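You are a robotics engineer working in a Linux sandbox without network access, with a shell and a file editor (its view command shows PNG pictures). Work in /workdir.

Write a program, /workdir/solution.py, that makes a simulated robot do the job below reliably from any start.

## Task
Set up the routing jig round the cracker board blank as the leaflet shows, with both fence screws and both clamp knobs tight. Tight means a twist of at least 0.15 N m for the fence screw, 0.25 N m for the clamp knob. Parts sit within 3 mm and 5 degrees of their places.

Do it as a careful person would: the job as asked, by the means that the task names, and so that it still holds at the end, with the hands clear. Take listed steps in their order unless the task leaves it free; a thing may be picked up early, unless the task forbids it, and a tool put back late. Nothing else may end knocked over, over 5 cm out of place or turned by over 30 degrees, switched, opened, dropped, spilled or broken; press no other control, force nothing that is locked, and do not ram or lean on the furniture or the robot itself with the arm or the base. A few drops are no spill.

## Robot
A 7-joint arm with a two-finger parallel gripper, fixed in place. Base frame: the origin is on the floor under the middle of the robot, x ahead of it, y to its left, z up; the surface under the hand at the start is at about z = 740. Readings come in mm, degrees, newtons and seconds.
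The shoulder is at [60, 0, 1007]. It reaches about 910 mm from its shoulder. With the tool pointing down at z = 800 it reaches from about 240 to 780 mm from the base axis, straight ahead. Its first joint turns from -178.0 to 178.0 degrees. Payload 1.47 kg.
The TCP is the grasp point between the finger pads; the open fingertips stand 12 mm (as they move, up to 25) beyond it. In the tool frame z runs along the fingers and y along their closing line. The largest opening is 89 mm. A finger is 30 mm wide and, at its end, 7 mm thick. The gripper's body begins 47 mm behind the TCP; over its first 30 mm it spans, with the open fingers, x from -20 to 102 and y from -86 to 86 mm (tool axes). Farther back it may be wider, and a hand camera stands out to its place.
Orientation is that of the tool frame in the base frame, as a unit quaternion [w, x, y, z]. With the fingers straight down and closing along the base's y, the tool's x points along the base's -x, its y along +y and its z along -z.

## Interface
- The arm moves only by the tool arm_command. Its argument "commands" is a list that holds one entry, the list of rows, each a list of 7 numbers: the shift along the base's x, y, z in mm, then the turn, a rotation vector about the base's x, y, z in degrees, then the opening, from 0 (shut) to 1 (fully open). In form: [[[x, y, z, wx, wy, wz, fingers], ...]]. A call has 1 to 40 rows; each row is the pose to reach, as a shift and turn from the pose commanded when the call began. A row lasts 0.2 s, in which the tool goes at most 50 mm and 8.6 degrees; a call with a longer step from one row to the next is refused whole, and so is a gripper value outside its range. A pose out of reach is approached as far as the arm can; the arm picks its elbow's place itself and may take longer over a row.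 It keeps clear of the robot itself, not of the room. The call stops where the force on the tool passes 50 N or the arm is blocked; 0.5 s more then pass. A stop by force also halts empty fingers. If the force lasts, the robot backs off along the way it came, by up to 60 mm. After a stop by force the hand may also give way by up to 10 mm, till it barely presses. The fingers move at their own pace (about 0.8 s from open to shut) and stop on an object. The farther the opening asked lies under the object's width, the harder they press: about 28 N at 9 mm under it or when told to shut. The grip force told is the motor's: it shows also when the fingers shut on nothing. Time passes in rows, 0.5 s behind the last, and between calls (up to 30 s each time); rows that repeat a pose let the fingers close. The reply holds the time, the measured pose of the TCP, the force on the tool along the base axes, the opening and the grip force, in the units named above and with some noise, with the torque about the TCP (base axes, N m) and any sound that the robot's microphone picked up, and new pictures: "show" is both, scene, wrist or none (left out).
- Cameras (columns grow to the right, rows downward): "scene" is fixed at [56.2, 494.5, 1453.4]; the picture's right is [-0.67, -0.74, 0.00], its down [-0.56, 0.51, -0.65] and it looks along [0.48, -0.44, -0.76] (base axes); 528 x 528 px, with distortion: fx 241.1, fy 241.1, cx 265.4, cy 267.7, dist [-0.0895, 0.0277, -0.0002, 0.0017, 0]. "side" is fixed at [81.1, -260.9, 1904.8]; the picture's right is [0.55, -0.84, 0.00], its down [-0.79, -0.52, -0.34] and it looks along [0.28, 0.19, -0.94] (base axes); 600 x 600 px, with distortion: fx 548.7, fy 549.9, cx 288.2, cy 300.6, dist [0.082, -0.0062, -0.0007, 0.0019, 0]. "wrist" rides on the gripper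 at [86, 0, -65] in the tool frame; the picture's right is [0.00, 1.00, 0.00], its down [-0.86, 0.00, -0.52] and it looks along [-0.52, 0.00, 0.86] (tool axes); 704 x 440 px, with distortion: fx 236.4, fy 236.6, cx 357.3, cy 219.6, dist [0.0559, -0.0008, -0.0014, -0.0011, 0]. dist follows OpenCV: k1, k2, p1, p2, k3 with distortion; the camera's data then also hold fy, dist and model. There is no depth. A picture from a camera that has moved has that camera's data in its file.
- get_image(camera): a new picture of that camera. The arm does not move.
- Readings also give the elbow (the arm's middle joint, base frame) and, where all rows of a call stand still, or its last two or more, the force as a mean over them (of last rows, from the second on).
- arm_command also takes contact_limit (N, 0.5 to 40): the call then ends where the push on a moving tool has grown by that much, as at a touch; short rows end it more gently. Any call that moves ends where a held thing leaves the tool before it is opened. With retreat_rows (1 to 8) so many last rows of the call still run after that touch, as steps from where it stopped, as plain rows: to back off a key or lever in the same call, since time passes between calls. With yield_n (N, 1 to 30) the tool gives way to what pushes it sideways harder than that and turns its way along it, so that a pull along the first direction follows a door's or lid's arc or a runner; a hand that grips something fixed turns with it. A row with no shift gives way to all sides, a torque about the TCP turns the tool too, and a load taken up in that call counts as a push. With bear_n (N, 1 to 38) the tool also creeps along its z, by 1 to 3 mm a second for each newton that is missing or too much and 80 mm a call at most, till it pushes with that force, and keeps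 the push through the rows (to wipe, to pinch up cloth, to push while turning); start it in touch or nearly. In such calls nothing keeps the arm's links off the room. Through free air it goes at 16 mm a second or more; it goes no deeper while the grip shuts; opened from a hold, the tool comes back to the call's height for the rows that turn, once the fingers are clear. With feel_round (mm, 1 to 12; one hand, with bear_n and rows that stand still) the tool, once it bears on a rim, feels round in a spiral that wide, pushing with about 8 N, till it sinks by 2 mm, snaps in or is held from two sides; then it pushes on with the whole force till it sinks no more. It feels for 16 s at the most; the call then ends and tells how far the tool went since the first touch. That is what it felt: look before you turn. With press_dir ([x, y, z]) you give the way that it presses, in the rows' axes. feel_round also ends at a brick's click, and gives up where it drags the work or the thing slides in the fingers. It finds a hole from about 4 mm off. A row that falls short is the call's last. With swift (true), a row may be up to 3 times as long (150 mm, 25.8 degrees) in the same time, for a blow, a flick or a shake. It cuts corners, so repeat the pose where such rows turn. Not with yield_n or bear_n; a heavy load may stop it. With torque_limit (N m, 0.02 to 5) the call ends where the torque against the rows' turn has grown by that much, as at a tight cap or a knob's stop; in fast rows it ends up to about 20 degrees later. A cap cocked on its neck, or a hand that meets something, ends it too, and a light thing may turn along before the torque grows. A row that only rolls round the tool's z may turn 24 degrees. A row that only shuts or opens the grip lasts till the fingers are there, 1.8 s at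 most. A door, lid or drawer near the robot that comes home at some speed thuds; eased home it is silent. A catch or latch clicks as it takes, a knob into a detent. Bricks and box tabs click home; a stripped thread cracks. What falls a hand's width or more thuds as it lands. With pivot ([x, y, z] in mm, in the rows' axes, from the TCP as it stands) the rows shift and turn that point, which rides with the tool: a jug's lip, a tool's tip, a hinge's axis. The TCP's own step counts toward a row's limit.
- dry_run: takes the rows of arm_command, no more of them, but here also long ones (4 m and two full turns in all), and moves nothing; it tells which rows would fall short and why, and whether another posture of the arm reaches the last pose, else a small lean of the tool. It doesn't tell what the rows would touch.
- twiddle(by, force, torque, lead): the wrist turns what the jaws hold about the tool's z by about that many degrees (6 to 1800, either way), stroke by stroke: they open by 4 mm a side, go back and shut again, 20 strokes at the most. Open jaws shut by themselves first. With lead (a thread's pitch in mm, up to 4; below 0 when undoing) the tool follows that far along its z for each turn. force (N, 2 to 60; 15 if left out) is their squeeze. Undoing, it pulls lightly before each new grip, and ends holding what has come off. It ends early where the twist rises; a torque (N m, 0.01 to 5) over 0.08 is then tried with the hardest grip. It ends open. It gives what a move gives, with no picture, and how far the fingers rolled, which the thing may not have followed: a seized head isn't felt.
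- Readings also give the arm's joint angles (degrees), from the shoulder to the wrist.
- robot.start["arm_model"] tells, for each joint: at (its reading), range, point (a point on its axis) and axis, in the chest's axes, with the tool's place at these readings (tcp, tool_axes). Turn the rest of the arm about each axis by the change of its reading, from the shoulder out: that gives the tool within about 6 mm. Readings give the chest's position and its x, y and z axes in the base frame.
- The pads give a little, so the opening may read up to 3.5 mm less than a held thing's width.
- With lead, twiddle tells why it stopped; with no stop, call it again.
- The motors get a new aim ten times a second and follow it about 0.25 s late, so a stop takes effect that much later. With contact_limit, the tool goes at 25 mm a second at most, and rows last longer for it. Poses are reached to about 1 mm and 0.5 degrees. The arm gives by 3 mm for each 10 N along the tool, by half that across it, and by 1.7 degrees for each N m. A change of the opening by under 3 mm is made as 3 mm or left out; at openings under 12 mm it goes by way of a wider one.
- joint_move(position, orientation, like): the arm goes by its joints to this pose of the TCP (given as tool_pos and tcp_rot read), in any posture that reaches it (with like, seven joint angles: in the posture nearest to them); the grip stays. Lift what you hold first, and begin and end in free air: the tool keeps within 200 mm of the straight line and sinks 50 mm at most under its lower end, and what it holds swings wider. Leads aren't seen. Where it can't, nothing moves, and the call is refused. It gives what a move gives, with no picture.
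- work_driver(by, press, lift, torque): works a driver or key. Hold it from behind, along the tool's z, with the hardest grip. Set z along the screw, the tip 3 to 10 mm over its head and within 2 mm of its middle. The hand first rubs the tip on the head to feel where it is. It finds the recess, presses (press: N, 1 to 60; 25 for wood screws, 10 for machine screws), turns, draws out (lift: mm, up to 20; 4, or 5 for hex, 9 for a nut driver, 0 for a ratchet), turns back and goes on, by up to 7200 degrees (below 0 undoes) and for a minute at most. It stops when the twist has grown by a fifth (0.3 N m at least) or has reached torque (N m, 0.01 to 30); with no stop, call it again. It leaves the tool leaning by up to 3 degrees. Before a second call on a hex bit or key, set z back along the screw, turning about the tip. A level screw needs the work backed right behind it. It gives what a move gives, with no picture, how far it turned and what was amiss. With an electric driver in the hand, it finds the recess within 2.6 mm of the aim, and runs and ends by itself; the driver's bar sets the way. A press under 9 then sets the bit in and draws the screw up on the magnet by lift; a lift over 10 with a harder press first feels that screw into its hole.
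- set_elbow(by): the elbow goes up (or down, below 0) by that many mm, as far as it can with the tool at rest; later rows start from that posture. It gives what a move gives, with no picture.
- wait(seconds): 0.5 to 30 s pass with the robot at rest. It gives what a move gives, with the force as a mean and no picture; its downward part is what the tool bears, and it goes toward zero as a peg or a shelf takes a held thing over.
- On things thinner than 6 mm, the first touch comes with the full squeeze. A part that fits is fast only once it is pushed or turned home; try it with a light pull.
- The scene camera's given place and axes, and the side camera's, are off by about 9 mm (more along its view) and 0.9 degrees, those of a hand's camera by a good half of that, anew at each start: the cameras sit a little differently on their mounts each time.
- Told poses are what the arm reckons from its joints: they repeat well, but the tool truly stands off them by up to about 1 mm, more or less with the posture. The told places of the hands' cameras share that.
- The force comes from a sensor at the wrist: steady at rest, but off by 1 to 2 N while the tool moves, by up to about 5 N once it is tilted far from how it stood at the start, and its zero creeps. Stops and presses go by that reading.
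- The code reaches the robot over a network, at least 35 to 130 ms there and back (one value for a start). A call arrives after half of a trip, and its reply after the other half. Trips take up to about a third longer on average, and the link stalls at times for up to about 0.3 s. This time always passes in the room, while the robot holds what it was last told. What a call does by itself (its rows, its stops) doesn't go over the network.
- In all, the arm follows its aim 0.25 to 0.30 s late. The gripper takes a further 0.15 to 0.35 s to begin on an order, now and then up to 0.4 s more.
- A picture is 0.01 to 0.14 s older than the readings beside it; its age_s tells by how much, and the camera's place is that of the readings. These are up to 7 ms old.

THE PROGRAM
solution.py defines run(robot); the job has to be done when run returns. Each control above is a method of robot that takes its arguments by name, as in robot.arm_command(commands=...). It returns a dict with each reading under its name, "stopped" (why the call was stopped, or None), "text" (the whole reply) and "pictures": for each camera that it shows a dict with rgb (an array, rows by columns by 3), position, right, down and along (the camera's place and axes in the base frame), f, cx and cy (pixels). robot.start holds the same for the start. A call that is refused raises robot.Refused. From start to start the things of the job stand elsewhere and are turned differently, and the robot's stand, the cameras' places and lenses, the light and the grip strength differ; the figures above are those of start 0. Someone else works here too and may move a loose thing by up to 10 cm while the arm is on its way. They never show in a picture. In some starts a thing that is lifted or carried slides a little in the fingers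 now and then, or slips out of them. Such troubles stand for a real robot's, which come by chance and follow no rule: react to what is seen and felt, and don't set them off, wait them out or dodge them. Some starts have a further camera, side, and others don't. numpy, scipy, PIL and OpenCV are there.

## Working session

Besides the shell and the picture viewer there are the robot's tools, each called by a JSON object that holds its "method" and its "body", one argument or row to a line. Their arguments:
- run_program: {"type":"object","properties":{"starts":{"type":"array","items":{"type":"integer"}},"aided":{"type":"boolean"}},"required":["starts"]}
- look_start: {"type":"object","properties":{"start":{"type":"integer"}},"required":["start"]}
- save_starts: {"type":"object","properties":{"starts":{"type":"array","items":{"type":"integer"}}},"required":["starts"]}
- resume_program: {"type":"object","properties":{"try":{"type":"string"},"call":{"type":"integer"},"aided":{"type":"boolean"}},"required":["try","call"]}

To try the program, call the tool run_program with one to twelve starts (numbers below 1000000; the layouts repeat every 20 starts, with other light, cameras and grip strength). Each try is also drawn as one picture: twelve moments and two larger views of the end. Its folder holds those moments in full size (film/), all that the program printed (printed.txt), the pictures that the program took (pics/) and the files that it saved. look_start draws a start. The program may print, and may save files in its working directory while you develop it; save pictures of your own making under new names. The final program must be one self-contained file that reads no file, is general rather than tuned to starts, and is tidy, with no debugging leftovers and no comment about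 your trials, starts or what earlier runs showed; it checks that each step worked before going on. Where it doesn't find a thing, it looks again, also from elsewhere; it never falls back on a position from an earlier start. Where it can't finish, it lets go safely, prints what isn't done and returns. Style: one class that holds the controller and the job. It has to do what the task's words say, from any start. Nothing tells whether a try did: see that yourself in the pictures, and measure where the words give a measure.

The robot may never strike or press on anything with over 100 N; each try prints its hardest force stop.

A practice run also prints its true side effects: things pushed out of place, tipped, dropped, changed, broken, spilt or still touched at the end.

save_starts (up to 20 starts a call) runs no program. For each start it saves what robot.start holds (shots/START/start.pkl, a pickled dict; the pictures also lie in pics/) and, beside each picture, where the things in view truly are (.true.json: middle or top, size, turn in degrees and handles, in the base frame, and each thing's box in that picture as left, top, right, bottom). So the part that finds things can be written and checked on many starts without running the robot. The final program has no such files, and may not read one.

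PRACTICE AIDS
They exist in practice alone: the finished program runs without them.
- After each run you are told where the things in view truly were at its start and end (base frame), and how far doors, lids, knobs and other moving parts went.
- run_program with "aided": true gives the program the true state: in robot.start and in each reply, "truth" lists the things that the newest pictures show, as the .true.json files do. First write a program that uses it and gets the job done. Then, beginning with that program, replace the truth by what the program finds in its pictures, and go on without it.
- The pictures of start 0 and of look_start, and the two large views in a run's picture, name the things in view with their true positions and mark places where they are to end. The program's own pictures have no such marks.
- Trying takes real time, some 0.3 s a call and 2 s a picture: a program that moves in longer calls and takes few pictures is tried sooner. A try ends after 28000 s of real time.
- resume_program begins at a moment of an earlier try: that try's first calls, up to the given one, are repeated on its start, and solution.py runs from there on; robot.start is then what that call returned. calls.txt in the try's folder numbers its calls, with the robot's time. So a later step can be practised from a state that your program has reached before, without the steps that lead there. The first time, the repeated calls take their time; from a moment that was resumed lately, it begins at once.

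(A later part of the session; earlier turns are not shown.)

View /workdir/runs/027_start512/film.png

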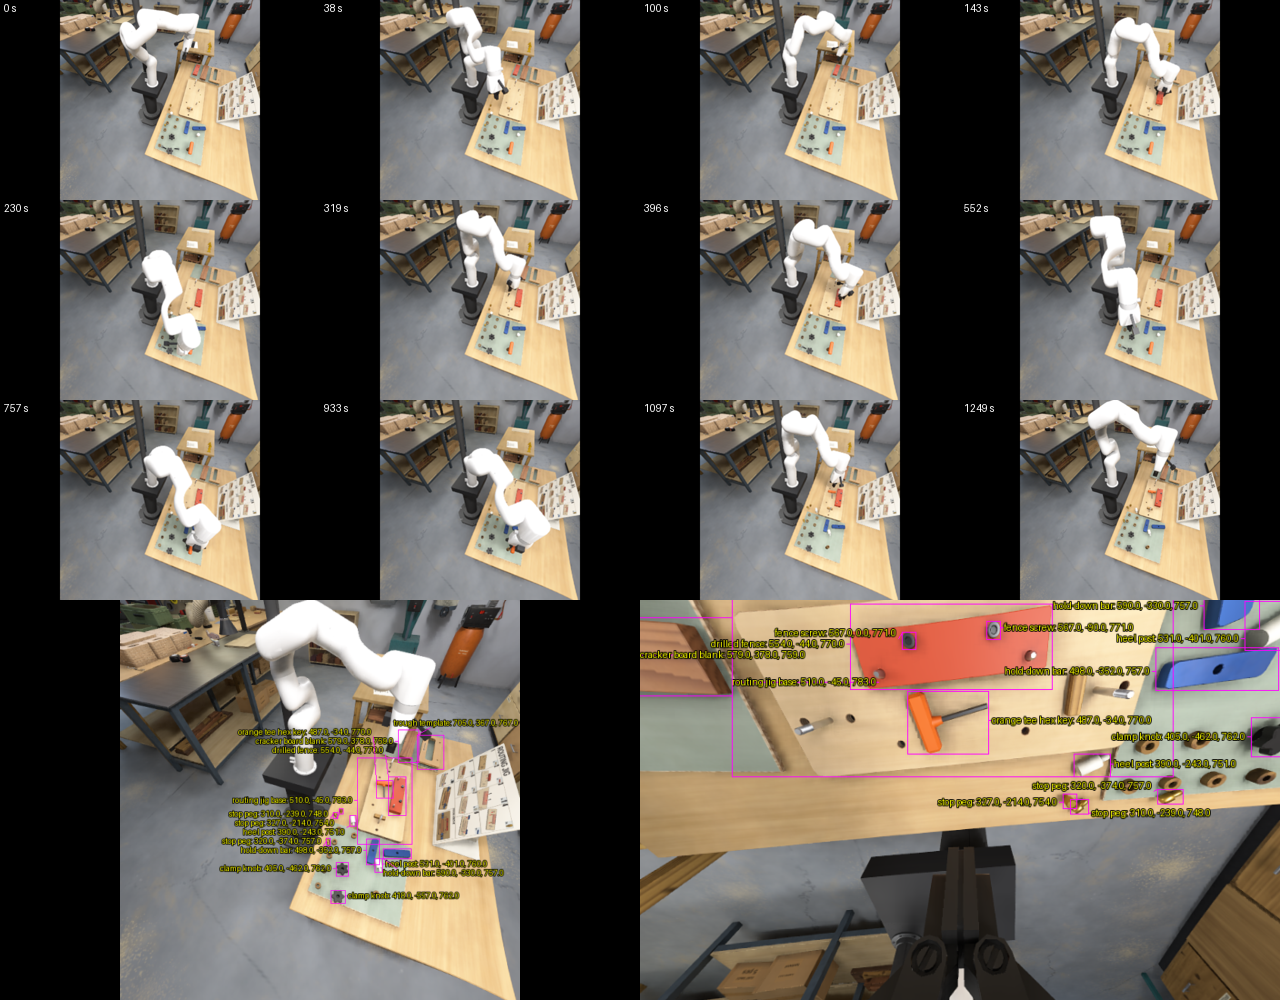

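```bash
cd /workdir; ls; ls runs | tail -20; wc -l dev/jig.py
```

```text
__pycache__
all_truth.txt
dev
pics
runs
shots
solution.py
start0
026_start409
026_start411
026_start412
026_start414
026_start416
026_start417
026_start418
026_start419
027_start500
027_start502
027_start503
027_start504
027_start505
027_start506
027_start508
027_start509
027_start510
027_start512
027_start513
027_start515
1871 dev/jig.py
```

```bash
cd /workdir; sed -n 1,420p dev/jig.py
```

```text
"""Set up the routing jig round the cracker board blank, in the order of the leaflet.

The hand camera finds the jig's base by its holes and is calibrated on them. Each part is
proposed by its colour, measured by fitting the edges of its model in several views, taken
with a planned grip, felt into its seat and checked there by eye. Lengths are in mm and
angles in degrees. The jig's frame has its origin in the middle of the base's top, x along
the base and y away from the robot.
"""
import itertools
from types import SimpleNamespace as Record

import cv2
import numpy as np
from scipy import ndimage
from scipy.optimize import least_squares
from scipy.spatial import ConvexHull
from scipy.spatial.transform import Rotation


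def disc(radius, x=0, y=0, lobes=0):
    """An outline as (x, y, half length, half width, corner radius, height of six lobes)."""
    return x, y, radius, radius, radius, lobes


def slab(length, width, corner=0, x=0, y=0):
    return x, y, length / 2, width / 2, corner, 0


def turn(axis, angle):
    return Rotation.from_euler(axis, angle, degrees=True).as_matrix()


def rotvec(matrix):
    return Rotation.from_matrix(matrix).as_rotvec(degrees=True)


def rotation(vector):
    return Rotation.from_rotvec(vector, degrees=True).as_matrix()


def angle_between(first, second):
    return np.linalg.norm(rotvec(first @ second.T))


def wrap(angle, period=360):
    return (angle + period / 2) % period - period / 2


def bearing(vector):
    return np.degrees(np.arctan2(vector[1], vector[0]))


def slope(vector):
    """The angle of a unit vector from the vertical."""
    return np.degrees(np.arccos(np.clip(vector[2], -1, 1)))


def ramp(value, zero, one):
    return np.clip((value - zero) / (one - zero), 0, 1)


def sample(image, pixels, mode=cv2.INTER_LINEAR):
    values = cv2.remap(image, pixels.astype(np.float32), None, mode, borderMode=cv2.BORDER_REPLICATE)
    return values.astype(np.float32)


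UP = np.array([0.0, 0.0, 1.0])
DOWNWARD = np.diag([1.0, -1.0, -1.0])
FULL_OPENING = 89.0
GRIP_TILTS = (0, -10, 10, -20, 20, -30, 30, -38, -45, -50, -55, -59, -63)
NEAR_GROUND = 2.2  # fingers that are to come this near the ground feel for it first
THREAD_PITCH = 1.25
KEY_LENGTH = 87.0  # from the middle of the hex key's handle to its tip
KEY_CORNERS = np.array([(a * x, b * y, z) for a, b in itertools.product((-1, 1), repeat=2)
                        for x, y, z in ((38, 6, -9), (34, 10, -9), (38, 6, 5), (34, 10, 5), (34, 6, 9))])

BASE_HOLES = np.array([(-210, -15, 0), (210, -15, 0), (-148.5, -15, 0), (-90, -55.5, 0),
                       (90, -55.5, 0), (-45, 57, 0), (45, 57, 0)], float)
BASE_HOLE_RADII = (5.4, 5.4, 5.4, 5.4, 5.4, 7.0, 7.0)
# The heights of the table, the parts boards, the base, the blank and the seated template.
LEVELS = (-20, -11, 0, 20, 32)
TABLE_SPAN = (620, 260)  # how far from the base's middle things may lie

# A shape is a stack of layers: (bottom, top, outline, holes...). Parts are gripped by the first.
SHAPES = {
    "fence": [(-10, 10, slab(210, 52, 2), disc(4.5, -85, -12), disc(4.5, 85, -12),
               disc(4.5, -45, 13.5), disc(4.5, 45, 13.5))],
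    "blank": [(-10, 10, slab(280, 64, 1))],
    "template": [(-6, 6, slab(280, 113, 5), slab(220, 42, 14, 0, -5.5),
                  disc(4.5, -85, 41), disc(4.5, 85, 41))],
    "bar": [(-8, 8, slab(104, 28, 5), disc(4.4))],
    "knob": [(-1, 13, disc(19.1, lobes=3.3), disc(4.3)), (-13, -1, disc(10.7), disc(4.3))],
    "post": [(-9.5, 22.5, disc(11)), (-22.5, -9.5, disc(5))],
    "peg": [(-1, 14, disc(7.7)), (-14, -1, disc(5))],
    "screw": [(9, 17, disc(6.3)), (-17, 9, disc(3.6))],
    "socket": [(-6.5, 6.5, disc(11), disc(5))],
    "key": [(-9, 5, slab(76, 20, 6)), (5, 9, slab(68, 12)), (-21, -9, disc(5.5)), (-KEY_LENGTH, -21, disc(3.2))],
    "key holder": [(0, 41, disc(11), disc(5))],
    "spacers": [(-18, -6, slab(280, 113))],
    "leaflet foot": [(0, 2, slab(420, 24))],
    "leaflet": [(0, 305, slab(440, 160, 0, 0, 75))],
    "base": [(-20, 0, slab(464, 190, 10), *(disc(5.4, x, y) for x, y, _ in BASE_HOLES))],
    "fittings": [(0, 66, disc(4, -176, -15)), (0, 66, disc(4, 176, -15)), (0, 35, disc(4, -85, 31.5)),
                 (0, 35, disc(4, 85, 31.5)), (0, 20, slab(18, 50, 0, 149.5, -15))],
    "table": [(-60, -20, slab(3000, 3000))],
    "beside the table": [(-60, 170, slab(400, 2000, 0, -835, 0))],
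}

# What is looked for: its colour, how many there are, the turn after which it looks the same
# (0 if it is round), the tilts at which it can rest, and the step of the search in yaw.
LOOKS = {
    "fence": Record(tint="red", count=1, period=360, rests=(0,), step=3),
    "blank": Record(tint="beech", count=1, period=180, rests=(0,), step=3),
    "template": Record(tint="ply", count=1, period=360, rests=(0,), step=3),
    "key": Record(tint="orange", count=1, period=180, rests=(0, 90, 180), step=10),
    "bar": Record(tint="blue", count=2, period=180, rests=(0,), step=6),
    "knob": Record(tint="dark", count=2, period=60, rests=(0, 55, 90, 180), step=12),
    "post": Record(tint="white", count=2, period=0, rests=(0, 90, 180), step=15),
    "peg": Record(tint="brass", count=3, period=0, rests=(0, 90, 180), step=20),
    "socket": Record(tint="brown", count=7, period=0, rests=(0,), step=360),
    "screw": Record(tint="dark", count=2, period=0, rests=(0, 83), step=15),
    "leaflet foot": Record(tint="paper", count=1, period=180, rests=(0,), step=3),
}
SCANNED = [kind for kind in LOOKS if kind != "leaflet foot"]
SMALL_PARTS = ("screw", "peg", "post", "bar", "knob")
DOUBTFUL, SURE = 0.25, 0.42  # scores of a fit

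# How a part is handled, in its own frame: the middle (y) and width of what is gripped, the
# height that the fingers must stay above once it rests in its seat, how far it travels from
# first meeting the seat to resting there, and how much of that it may fall when it is let go.
HANDLING = {
    "fence": Record(middle=0, width=52, ledge=-10, travel=35, fall=0),
    "screw": Record(middle=0, width=13, ledge=4, travel=21, fall=12),
    "peg": Record(middle=0, width=16, ledge=-1, travel=13, fall=8),
    "blank": Record(middle=0, width=64, ledge=10, travel=20, fall=13),
    "template": Record(middle=36, width=41, ledge=-6, travel=15, fall=6),
    "post": Record(middle=0, width=22, ledge=-9.5, travel=13, fall=8),
    "bar": Record(middle=0, width=28, ledge=-20, travel=34, fall=0),
    "knob": Record(middle=0, width=39, ledge=-20, travel=11, fall=0),
    "key": Record(middle=0, width=20, ledge=-40, travel=40, fall=0),
}
# Threaded parts: how far they sink while they are turned home, how far above their middle the
# fingertips stay when they are home, and the twist to end on in N m.
THREADS = {"screw": Record(sink=5, tips=10.3, torque=0.26), "knob": Record(sink=7, tips=-4, torque=0.39)}
PRESSING = {"bear_n": 4.5, "press_dir": [0, 0, -1]}  # how the key bears on a screw

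# The leaflet's steps: the kind of part and where the middle of each ends, in the jig's frame.
STEPS = [
    ("fence", [(0, 43.5, 10)]),
    ("screw", [(45, 57, 11), (-45, 57, 11)]),
    ("peg", [(-148.5, -15, 1), (-90, -55.5, 1), (90, -55.5, 1)]),
    ("blank", [(0, -15, 10)]),
    ("template", [(0, -9.5, 26)]),
    ("post", [(-210, -15, 9.5), (210, -15, 9.5)]),
    ("bar", [(-176, -15, 40), (176, -15, 40)]),
    ("knob", [(-176, -15, 61), (176, -15, 61)]),
]


def tipped(kind, angle):
    """The turn by which a part falls over."""
    return turn("x" if kind == "key" else "y", angle)


def is_long(kind):
    return SHAPES[kind][0][2][2] > 60


def is_lying(part):
    """Whether a round part lies on its side, more or less."""
    return LOOKS[part.kind].period == 0 and abs(part.R[2, 2]) < 0.7


class Stuck(Exception):
    """The job cannot go on."""


class JigSetter:
    """The controller of the arm and the job that it does."""

    def __init__(self, robot):
        self.robot = robot
        self.note(robot.start)
        self.opening = min(self.width / FULL_OPENING, 1.0)
        model, chest = robot.start["arm_model"], np.array(robot.start["chest position"])
        axes = np.array(model["axis"], float)
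        self.arm = Record(at=np.array(model["at"]), range=np.array(model["range"]),
                          points=np.array(model["point"]) + chest,
                          axes=axes / np.linalg.norm(axes, axis=1, keepdims=True),
                          tcp=np.array(model["tcp"]) + chest, R=np.array(model["tool_axes"]).T)
        self.shoulder = self.arm.points[1]
        self.mount = np.zeros(6)  # the hand camera's shift and turn from its told place
        self.cast = None          # the colour of the base, which other colours are judged by
        self.jig = None           # the base, whose pose is the jig's frame
        self.floors = []          # surfaces that things lie on
        self.things = []          # everything else that stands about
        self.held = None          # the part in the hand, posed in the tool's frame
        self.gripped = 0.0        # the opening at which the fingers closed on that part
        self.homes = None         # the poses of the hex key in its holder
        self.dead_ends = []       # sightings that a close look did not bear out
        self.bad_holds = []       # grips that did not bring their part to its goal
        self.dice = np.random.default_rng(0)
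        self.cache = {}

    # ------------------------------------------------------------------ shapes

    @staticmethod
    def thing(kind, p, R, layers=None):
        return Record(kind=kind, p=np.array(p, float), R=R, layers=layers or SHAPES[kind],
                      seated=False, score=0.0, evidence=0.0, fresh=True)

    @staticmethod
    def outline_distance(outline, x, y):
        cx, cy, length, width, corner, lobes = outline
        u, v = abs(x - cx) - length + corner, abs(y - cy) - width + corner
        d = np.hypot(np.maximum(u, 0), np.maximum(v, 0)) + np.minimum(np.maximum(u, v), 0) - corner
        return d + lobes * np.cos(6 * np.arctan2(y, x)) if lobes else d

    def distance(self, thing, points):
        """The signed distance of points from a thing."""
        local = (points - thing.p) @ thing.R
        x, y, z = local[..., 0], local[..., 1], local[..., 2]
        nearest = np.inf
        for bottom, top, outline, *holes in thing.layers:
            side = self.outline_distance(outline, x, y)
            for hole in holes:
                side = np.maximum(side, -self.outline_distance(hole, x, y))
            face = np.maximum(bottom - z, z - top)
            outside = np.hypot(np.maximum(side, 0), np.maximum(face, 0))
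            nearest = np.minimum(nearest, outside + np.minimum(np.maximum(side, face), 0))
        return nearest

    def solid(self, kind):
        """Points that fill a part, in its own frame."""
        if ("solid", kind) not in self.cache:
            layers = SHAPES[kind]
            length, width = (layers[0][2][i] + layers[0][2][5] for i in (2, 3))
            step = np.clip(length / 30, 1, 2.5)
            spans = (-length, length), (-width, width), (layers[-1][0], max(layer[1] for layer in layers))
            axes = [np.linspace(a, b, int((b - a) / step) + 2) for a, b in spans]
            grid = np.stack(np.meshgrid(*axes), -1).reshape(-1, 3)
            self.cache["solid", kind] = grid[self.distance(self.thing(kind, 0, np.eye(3)), grid) < 0.1]
        return self.cache["solid", kind]

    def contour(self, outline):
        """Evenly spaced points on an outline, and its outward normals at and between them."""
        rays = np.exp(1j * np.linspace(0, 2 * np.pi, 4000))
        middle = complex(*outline[:2])
        inner, outer = np.zeros(4000), np.full(4000, outline[2] + outline[3] + 5.0)
        for _ in range(18):
            radius = (inner + outer) / 2
            line = middle + radius * rays
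            outside = self.outline_distance(outline, line.real, line.imag) > 0
            inner, outer = np.where(outside, inner, radius), np.where(outside, radius, outer)
        run = np.r_[0, np.cumsum(abs(np.diff(line)))]
        count = int(run[-1] / np.clip(outline[2] / 25, 1, 3))

        def at(shift):
            return np.interp((np.arange(count) + shift) * run[-1] / count, run, line, period=run[-1])

        chords = [at(shift + 0.2) - at(shift - 0.2) for shift in (0, -0.5, 0.5)]
        return [np.c_[q.real, q.imag, np.zeros(count)] for q in [at(0)] + [-1j * c / abs(c) for c in chords]]

    @staticmethod
    def facet_edges(corners):
        """The edge points of a convex body with flat faces, in the form of edges()."""
        hull, rows = ConvexHull(corners), []
        for face, (ends, others) in enumerate(zip(hull.simplices, hull.neighbors)):
            for index, other in enumerate(others):
                normals = hull.equations[[face, other], :3]
                if face < other and normals[0] @ normals[1] < 0.99:
                    a, b = corners[np.delete(ends, index)]
                    length = np.linalg.norm(b - a)
                    rows += [np.r_[a + (b - a) * run / length, (b - a) / length, normals.ravel(), 0, 0]
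                             for run in np.arange(0.8, length - 0.5, 0.6 if length < 20 else 1.5)]
        return np.array(rows)

    def edges(self, kind):
        """A part's edge points: place, tangent, both faces' normals, is a rim, is a hole's."""
        if ("edges", kind) not in self.cache:
            rows = [self.facet_edges(KEY_CORNERS)] if kind == "key" else []
            for bottom, top, *outlines in SHAPES[kind][2 * len(rows):]:
                for index, outline in enumerate(outlines):
                    points, normal, before, after = self.contour(outline)
                    one, hole = np.ones((len(points), 1)), index > 0
                    for z, face in ((bottom, -UP), (top, UP)):
                        rows.append(np.hstack([points + z * UP, np.cross(UP, normal), one * face,
                                               -normal if hole else normal, one, one * hole]))
                    spacing = np.clip(outline[2] / 25, 1, 3)
                    for z in [] if hole else np.arange(bottom + 1, top - 0.5, spacing):
                        rows.append(np.hstack([points + z * UP, one * UP, before, after, 0 * one, 0 * one]))
            rows = np.vstack(rows)
            beside = rows[:, :3] + 0.3 * (rows[:, 6:9] + rows[:, 9:12])
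            self.cache["edges", kind] = rows[self.distance(self.thing(kind, 0, np.eye(3)), beside) > 0.2]
        return self.cache["edges", kind]

    def underside(self, kind, R):
        """How far a part's lowest point lies under its middle."""
        return -(self.edges(kind)[:, :3] @ R[2]).min()

    @staticmethod
    def tip(width):
        """How far the fingertips stand beyond the TCP."""
        return np.sqrt(55 ** 2 - (width / 2 - 8.5) ** 2) - 30

    def finger_boxes(self, width):
        tip, half = self.tip(width), width / 2
        links = ((15, half, half + 7.5, tip - 18, tip), (15, half, half + 15, tip - 40, tip - 18),
                 (17, half, half + 22, tip - 49, tip - 40), (18, half, half + 33, tip - 67, tip - 49),
                 (20, 0, half + 42, -95, -44))
        return [((-x, x), (side * y0, side * y1), (z0, z1)) for x, y0, y1, z0, z1 in links for side in (1, -1)]

    def hand(self, width):
        """Points on the hand in the tool's frame, each with the room that it should keep."""
        key = "hand", round(width)
        if key not in self.cache:
            boxes = self.finger_boxes(round(width)) + [
                ((-22, 22), (-52, 52), (-77, -47)), ((-38, 38), (-52, 52), (-150, -77)),
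                ((20, 103), (-25, 25), (-110, -47)), ((-50, 50), (-50, 50), (-300, -150))]
            steps = (4, 4, 6, 6, 7, 7, 9, 9, 9, 9, 9, 10, 9, 25)
            rooms = (0, 0, 1.5, 1.5, 2.5, 2.5, 4, 4, 4, 4, 4, 6, 6, 15)
            rows = []
            for box, step, room in zip(boxes, steps, rooms):
                axes = [np.linspace(a, b, int(abs(b - a) / step) + 2) for a, b in box]
                grid = np.stack(np.meshgrid(*axes), -1).reshape(-1, 3)
                skin = grid[(abs(grid[:, :, None] - np.array(box)) < 1e-6).any((1, 2))]
                rows.append(np.c_[skin, np.full(len(skin), room)])
            self.cache[key] = np.vstack(rows)
        return self.cache[key]

    def room(self, p, R, width, things, load=None):
        """The least spare room between the hand, with its load, and the things."""
        body = self.hand(width)
        if load is not None:
            points = load.p + self.solid(load.kind)[::7] @ load.R.T
            body = np.vstack([body, np.c_[points, np.zeros(len(points))]])
        points, least = p + body[:, :3] @ R.T, 50.0
        middle = p - 60 * R[:, 2]
        for thing in things:
            if self.distance(thing, middle) < 260:
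                least = min(least, (self.distance(thing, points) - body[:, 3]).min())
        return least

    def top(self, part):
        return part.p[2] + self.underside(part.kind, -part.R)

    def rise_over(self, part, p, R, width):
        """How far the hand has to rise from a pose to stand well clear above a part."""
        return max(self.top(part) + 22 - (p + self.hand(width)[:, :3] @ R.T)[:, 2].min(), 30)

    def on_jig(self, x, y, z=0.0):
        return self.jig.p + self.jig.R @ (x, y, z)

    # ------------------------------------------------------------------ the arm

    def note(self, reply):
        self.reply = reply
        self.p = np.array(reply["tool_pos"], float)
        self.R = Rotation.from_quat(np.roll(reply["tcp_rot"], -1)).as_matrix()
        self.joints = np.array(reply["joint angles"], float)
        self.width = reply["width"]
        self.force = np.array(reply["wrist_force"], float)
        return reply

    def forward(self, joints):
        """The tool's pose and Jacobian at these joint angles."""
        turns = Rotation.from_rotvec(self.arm.axes * (joints - self.arm.at)[:, None], degrees=True)
        R, shift, axes, points = np.eye(3), np.zeros(3), [], []
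        for axis, point, step in zip(self.arm.axes, self.arm.points, turns.as_matrix()):
            axes.append(R @ axis)
            points.append(R @ point + shift)
            shift, R = shift + R @ (point - step @ point), R @ step
        p, axes = R @ self.arm.tcp + shift, np.array(axes)
        return p, R @ self.arm.R, np.vstack([np.cross(axes, p - points).T, 200 * axes.T])

    @staticmethod
    def attitude(yaw, tilt):
        """The tool pointing down with its camera toward yaw; a tilt above 0 lowers the camera."""
        return turn("z", yaw) @ turn("y", tilt) @ DOWNWARD

    @staticmethod
    def tilted(across, tilt):
        """The tool pointing down with its fingers closing along a line, and tilted about that line."""
        ahead = np.cross(across, UP) / np.linalg.norm(across[:2])
        return np.column_stack([ahead, across, np.cross(ahead, across)]) @ turn("y", tilt) @ DOWNWARD

    def wrist_turn(self, p, R):
        """The tool's yaw, counted from the direction in which the arm reaches out."""
        return wrap(bearing(R[:, 1]) + 90 - bearing(p - self.shoulder))

    def inverse(self, p, R):
        """The joint angles for a pose with the elbow up, or None if it is out of easy reach."""
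        joints = np.array([bearing(p - self.shoulder), 0, 0, 110, 0, 70, -self.wrist_turn(p, R)])
        free = [0, 1, 3, 4, 5, 6]
        for _ in range(15):
            at, axes, jacobian = self.forward(joints)
            error = np.r_[p - at, 200 * np.radians(rotvec(R @ axes.T))]
            if np.linalg.norm(error) < 0.5:
                low = self.arm.range[:, 0] + (10, 10, 0, 24, 10, 103, 20)
                high = self.arm.range[:, 1] - (10, 10, 0, 9, 10, 10, 20)
                return joints if ((low < joints) & (joints < high)).all() else None
            jacobian = jacobian[:, free]
            step = np.degrees(np.linalg.solve(jacobian.T @ jacobian + 25 * np.eye(6), jacobian.T @ error))
            joints[free] += step * min(1, 30 / abs(step).max())
        return None

    def follow(self, poses, **options):
        """Runs through poses, one to a row; tells whether the last one was reached."""
        size = 40 if "contact_limit" in options else 20
        for first in range(0, len(poses), size):
            part = poses[first:first + size]
            rows = [[float(n) for n in (*(p - self.p), *rotvec(R @ self.R.T), self.opening)] for p, R in part]
            self.note(self.robot.arm_command(commands=[rows], **options))
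            if self.reply["stopped"] or np.linalg.norm(self.p - part[-1][0]) > 4:
                return False
        return True

    def line(self, start, end, step):
        """Poses along a straight line, with the wrist turning the way that its joint allows."""
        (p0, R0), (p1, R1) = start, end
```

```bash
cd /workdir; sed -n 420,560p dev/jig.py; grep -n "    def " dev/jig.py | sed -n 28,200p | awk '{printf "%s ", $0} END {print ""}' | sed 's/    def //g; s/(self[^)]*)://g'
```

```text
        (p0, R0), (p1, R1) = start, end
        yaw0, yaw1 = (bearing(p - self.shoulder) + self.wrist_turn(p, R) for p, R in (start, end))
        if np.linalg.norm(rotvec(R1 @ R0.T)) < 20:
            yaw1 = yaw0 + wrap(yaw1 - yaw0)
        rest = turn("z", -yaw0) @ R0
        lean = rotvec(turn("z", -yaw1) @ R1 @ rest.T)
        count = int(max(np.linalg.norm(p1 - p0) / step, np.hypot(yaw1 - yaw0, np.linalg.norm(lean)) / 7)) + 1
        return [(p0 + f * (p1 - p0), turn("z", yaw0 + f * (yaw1 - yaw0))
                 @ Rotation.from_rotvec(f * lean, degrees=True).as_matrix() @ rest)
                for f in np.arange(1, count + 1) / count]

    def glide(self, p, R=None, step=25.0, **options):
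        return self.follow(self.line((self.p, self.R), (p, self.R if R is None else R), step), **options)

    def settle(self, p, R):
        """Goes to a nearby pose as exactly as the arm can."""
        for _ in range(4):
            if np.linalg.norm(self.p - p) < 0.3 and np.linalg.norm(rotvec(R @ self.R.T)) < 0.25:
                break
            self.follow(self.line((self.p, self.R), (p, R), 15) + [(p, R)])

    def feel(self, p, R, force=4.0, step=1.5):
        """Creeps to a pose, or till it touches something; tells how far short it stopped."""
        self.glide(p, R, step, contact_limit=force)
        return np.linalg.norm(self.p - p)

    def grip(self, width):
        self.opening = float(np.clip(width / FULL_OPENING, 0, 1))
        self.follow([(self.p, self.R)] * 2)

    def overhead(self):
        """A pose high over the jig."""
        return self.on_jig(0, -60, 260), self.attitude(bearing(self.jig.p - self.shoulder), 0)

    def routes(self, p, R):
        """Ways to a pose by the joints, round or over what is in the way, as poses and postures."""
        things = self.things + self.floors
        need = min(12.0, self.room(self.p, self.R, self.width, things, self.held) - 2,
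                   self.room(p, R, self.width, things, self.held) - 2)

        def lifted(at, axes, lift):
            inward = (self.shoulder - at) * (1, 1, 0)
            inward *= ramp(np.linalg.norm(inward), 420, 600) / 700
            return [(at + lift * (UP + inward), axes)] if lift else []

        def free(first, last):
            shares = np.linspace(0, 1, int(abs(last - first).max() / 3) + 2)
            poses = (self.forward(first + f * (last - first))[:2] for f in shares)
            return all(self.room(*pose, self.width, things, self.held) >= need for pose in poses)

        detours = [[]] if self.jig is None else [[], [self.overhead()]]
        lifts = (0, 0), (60, 0), (0, 60), (60, 60), (130, 130), (0, 130), (220, 220)
        for detour, (leave, arrive) in itertools.product(detours, lifts):
            poses = lifted(self.p, self.R, leave) + detour + lifted(p, R, arrive) + [(p, R)]
            postures = [self.inverse(*pose) for pose in poses]
            if all(joints is not None for joints in postures) and all(
                    map(free, [self.joints] + postures, postures)):
                yield zip(poses, postures)

    def fly(self, p, R, untangle=True):
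        """Goes to a pose by the joints; tells whether it did."""
        if self.inverse(p, R) is None:
            return False
        for route in itertools.islice(self.routes(p, R), 4):
            try:
                for (at, axes), joints in route:
                    quaternion = np.roll(Rotation.from_matrix(axes).as_quat(), 1)
                    self.note(self.robot.joint_move(position=at.tolist(), orientation=quaternion.tolist(),
                                                    like=joints.tolist()))
                    if self.reply["stopped"]:
                        return False
                return True
            except self.robot.Refused:
                continue
        posture = self.inverse(self.p, self.R)
        if untangle and self.jig is not None and (posture is None or abs(posture - self.joints).max() > 20):
            self.traverse(*self.overhead())
            return self.fly(p, R, False)
        return False

    def traverse(self, p, R):
        """Goes to a pose along straight lines, no higher than it has to; tells whether it did."""
        things = self.things + self.floors
        start = self.p, self.R
        need = min(12.0, self.room(*start, self.width, things, self.held) - 1,
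                   self.room(p, R, self.width, things, self.held) - 1)
        abreast = self.on_jig(0.8 * self.jig.R[:, 0] @ (self.p - self.jig.p), -30)
        for height, detour in itertools.product(np.arange(0, 200, 12) + max(self.p[2], p[2]), (False, True)):
            corners = [(np.r_[self.p[:2], height], self.R), (np.r_[p[:2], height], R), (p, R)]
            if detour:
                corners.insert(1, (np.r_[abreast[:2], height], self.R))
            poses = sum((self.line(a, b, 30) for a, b in zip([start] + corners, corners)), [])
            if all(self.room(*pose, self.width, things, self.held) >= need for pose in poses) and all(
                    np.linalg.norm(at - 247 * axes[:, 2] - self.shoulder) < 722 for at, axes in poses):
                return self.follow(poses)
        return False

    def carry(self, p, R):
        """Takes the held part to a pose; tells whether it is there and still held."""
        return self.holding() and (self.traverse(p, R) or self.holding() and self.fly(p, R)) and self.holding()

    def holding(self):
        return self.held is not None and self.width > 0.6 * self.gripped

    # ------------------------------------------------------------------ pictures

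    def snap(self):
        """A picture from the hand camera with what is needed to measure in it."""
        reply = self.note(self.robot.arm_command(commands=[[[0, 0, 0, 0, 0, 0, self.opening]]], show="wrist"))
        picture = reply["pictures"]["wrist"]
        view = Record(rgb=np.array(picture["rgb"], np.uint8), p=self.p, R=self.R, width=self.width,
                      told_eye=np.array(picture["position"], float),
                      told_axes=np.array([picture[axis] for axis in ("right", "down", "along")], float),
                      f=np.array([picture["f"], picture["fy"]]), centre=np.array([picture["cx"], picture["cy"]]),
                      dist=np.array(picture["dist"], float))
        self.aim(view)
        if self.cast is not None:
            self.prepare(view)
        return view

    def aim(self, view):
        view.eye = view.told_eye + self.mount[:3] @ view.told_axes
        view.axes = Rotation.from_rotvec(self.mount[3:], degrees=True).as_matrix() @ view.told_axes

    @staticmethod
    def project(view, points):
        local = (points - view.eye) @ view.axes.T
        flat = np.clip(local[..., :2] / np.maximum(local[..., 2:], 1e-3), -2.2, 2.2)
        x, y = flat[..., 0], flat[..., 1]
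        k1, k2, p1, p2, k3 = view.dist
        r2 = x * x + y * y
        gain = 1 + r2 * (k1 + r2 * (k2 + r2 * k3))
        return np.stack([x * gain + 2 * p1 * x * y + p2 * (r2 + 2 * x * x),
                         y * gain + 2 * p2 * x * y + p1 * (r2 + 2 * y * y)], -1) * view.f + view.centre

    @staticmethod
    def in_picture(view, pixels):
        return ((pixels > 4) & (pixels < np.array(view.rgb.shape[1::-1]) - 5)).all(-1)

    @staticmethod
    def plane(middle, R, half_length, half_width, cell):
441:feel 446:grip 450:overhead 454:routes 460:    lifted(at, axes, lift): 465:    free(first, last): 479:fly 500:traverse 517:carry 521:holding 526:snap 540:aim 545:project(view, points): 556:in_picture(view, pixels): 560:plane(middle, R, half_length, half_width, cell): 565:prepare 571:    near(r, b, zero, one): 574:    spread(image): 607:view_pose 613:look_at 630:    doubt(poses): 634:    way(pose): 652:dark_spots 659:match_base 677:find_base 692:place_base 697:hole_pixel 719:pattern_shift 726:calibrate 735:    holes(x): 738:    misses(x): 770:tint_map 779:stencils 795:patches 801:footing 809:propose 838:visible_edges 854:in_line 860:probe_edges 889:refine(self, guess, views, reaches=(5, 4, 3, 2, 1.5, 1.2), slack=(8, 8, 8, 12, 12, 12), frame=None): 929:at_rest(part): 935:tumbled_keys 953:second_guesses 963:right_way_up 971:measure 987:overlaps 994:merit(thing): 998:within 1001:over_base 1004:scan 1036:loose 1041:forget 1044:table_views 1056:survey 1075:search_table 1083:inspect 1100:find(self, kind, near=None, avoid=()): 1102:    tried(thing): 1105:    rank(thing): 1126:grips 1159:hold_at 1177:    clearance(things): 1193:holds 1214:crowding 1225:setting 1241:plan 1261:seat_poses 1267:clearings 1276:    gaps(things, points): 1290:stopovers 1306:open_ground 1316:relay_goals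 1328:plan_relay 1341:has_moved 1349:lower_onto 1363:take 1385:load_pose 1388:tool_for 1393:push 1398:rings 1406:travel 1411:insert 1436:sink 1446:let_go 1456:put_down 1467:put_aside 1477:recover 1489:feels_walls 1500:bring_to_seat 1513:deliver 1524:roll 1533:twist 1538:wind 1550:spin 1584:key_arc 1596:key_bearings 1603:sight_key 1617:gauge 1622:    clear_background(x): 1633:    slid(x): 1636:    misses(x, slack): 1646:key_tip 1650:drive 1687:in_seat 1699:seen_at 1713:accept 1724:find_key 1734:stand_key 1738:relay 1746:make_room 1763:move_away 1769:clear_seat 1776:fit 1803:fasten 1820:tighten 1838:park 1846:do_step 1855:work 
```

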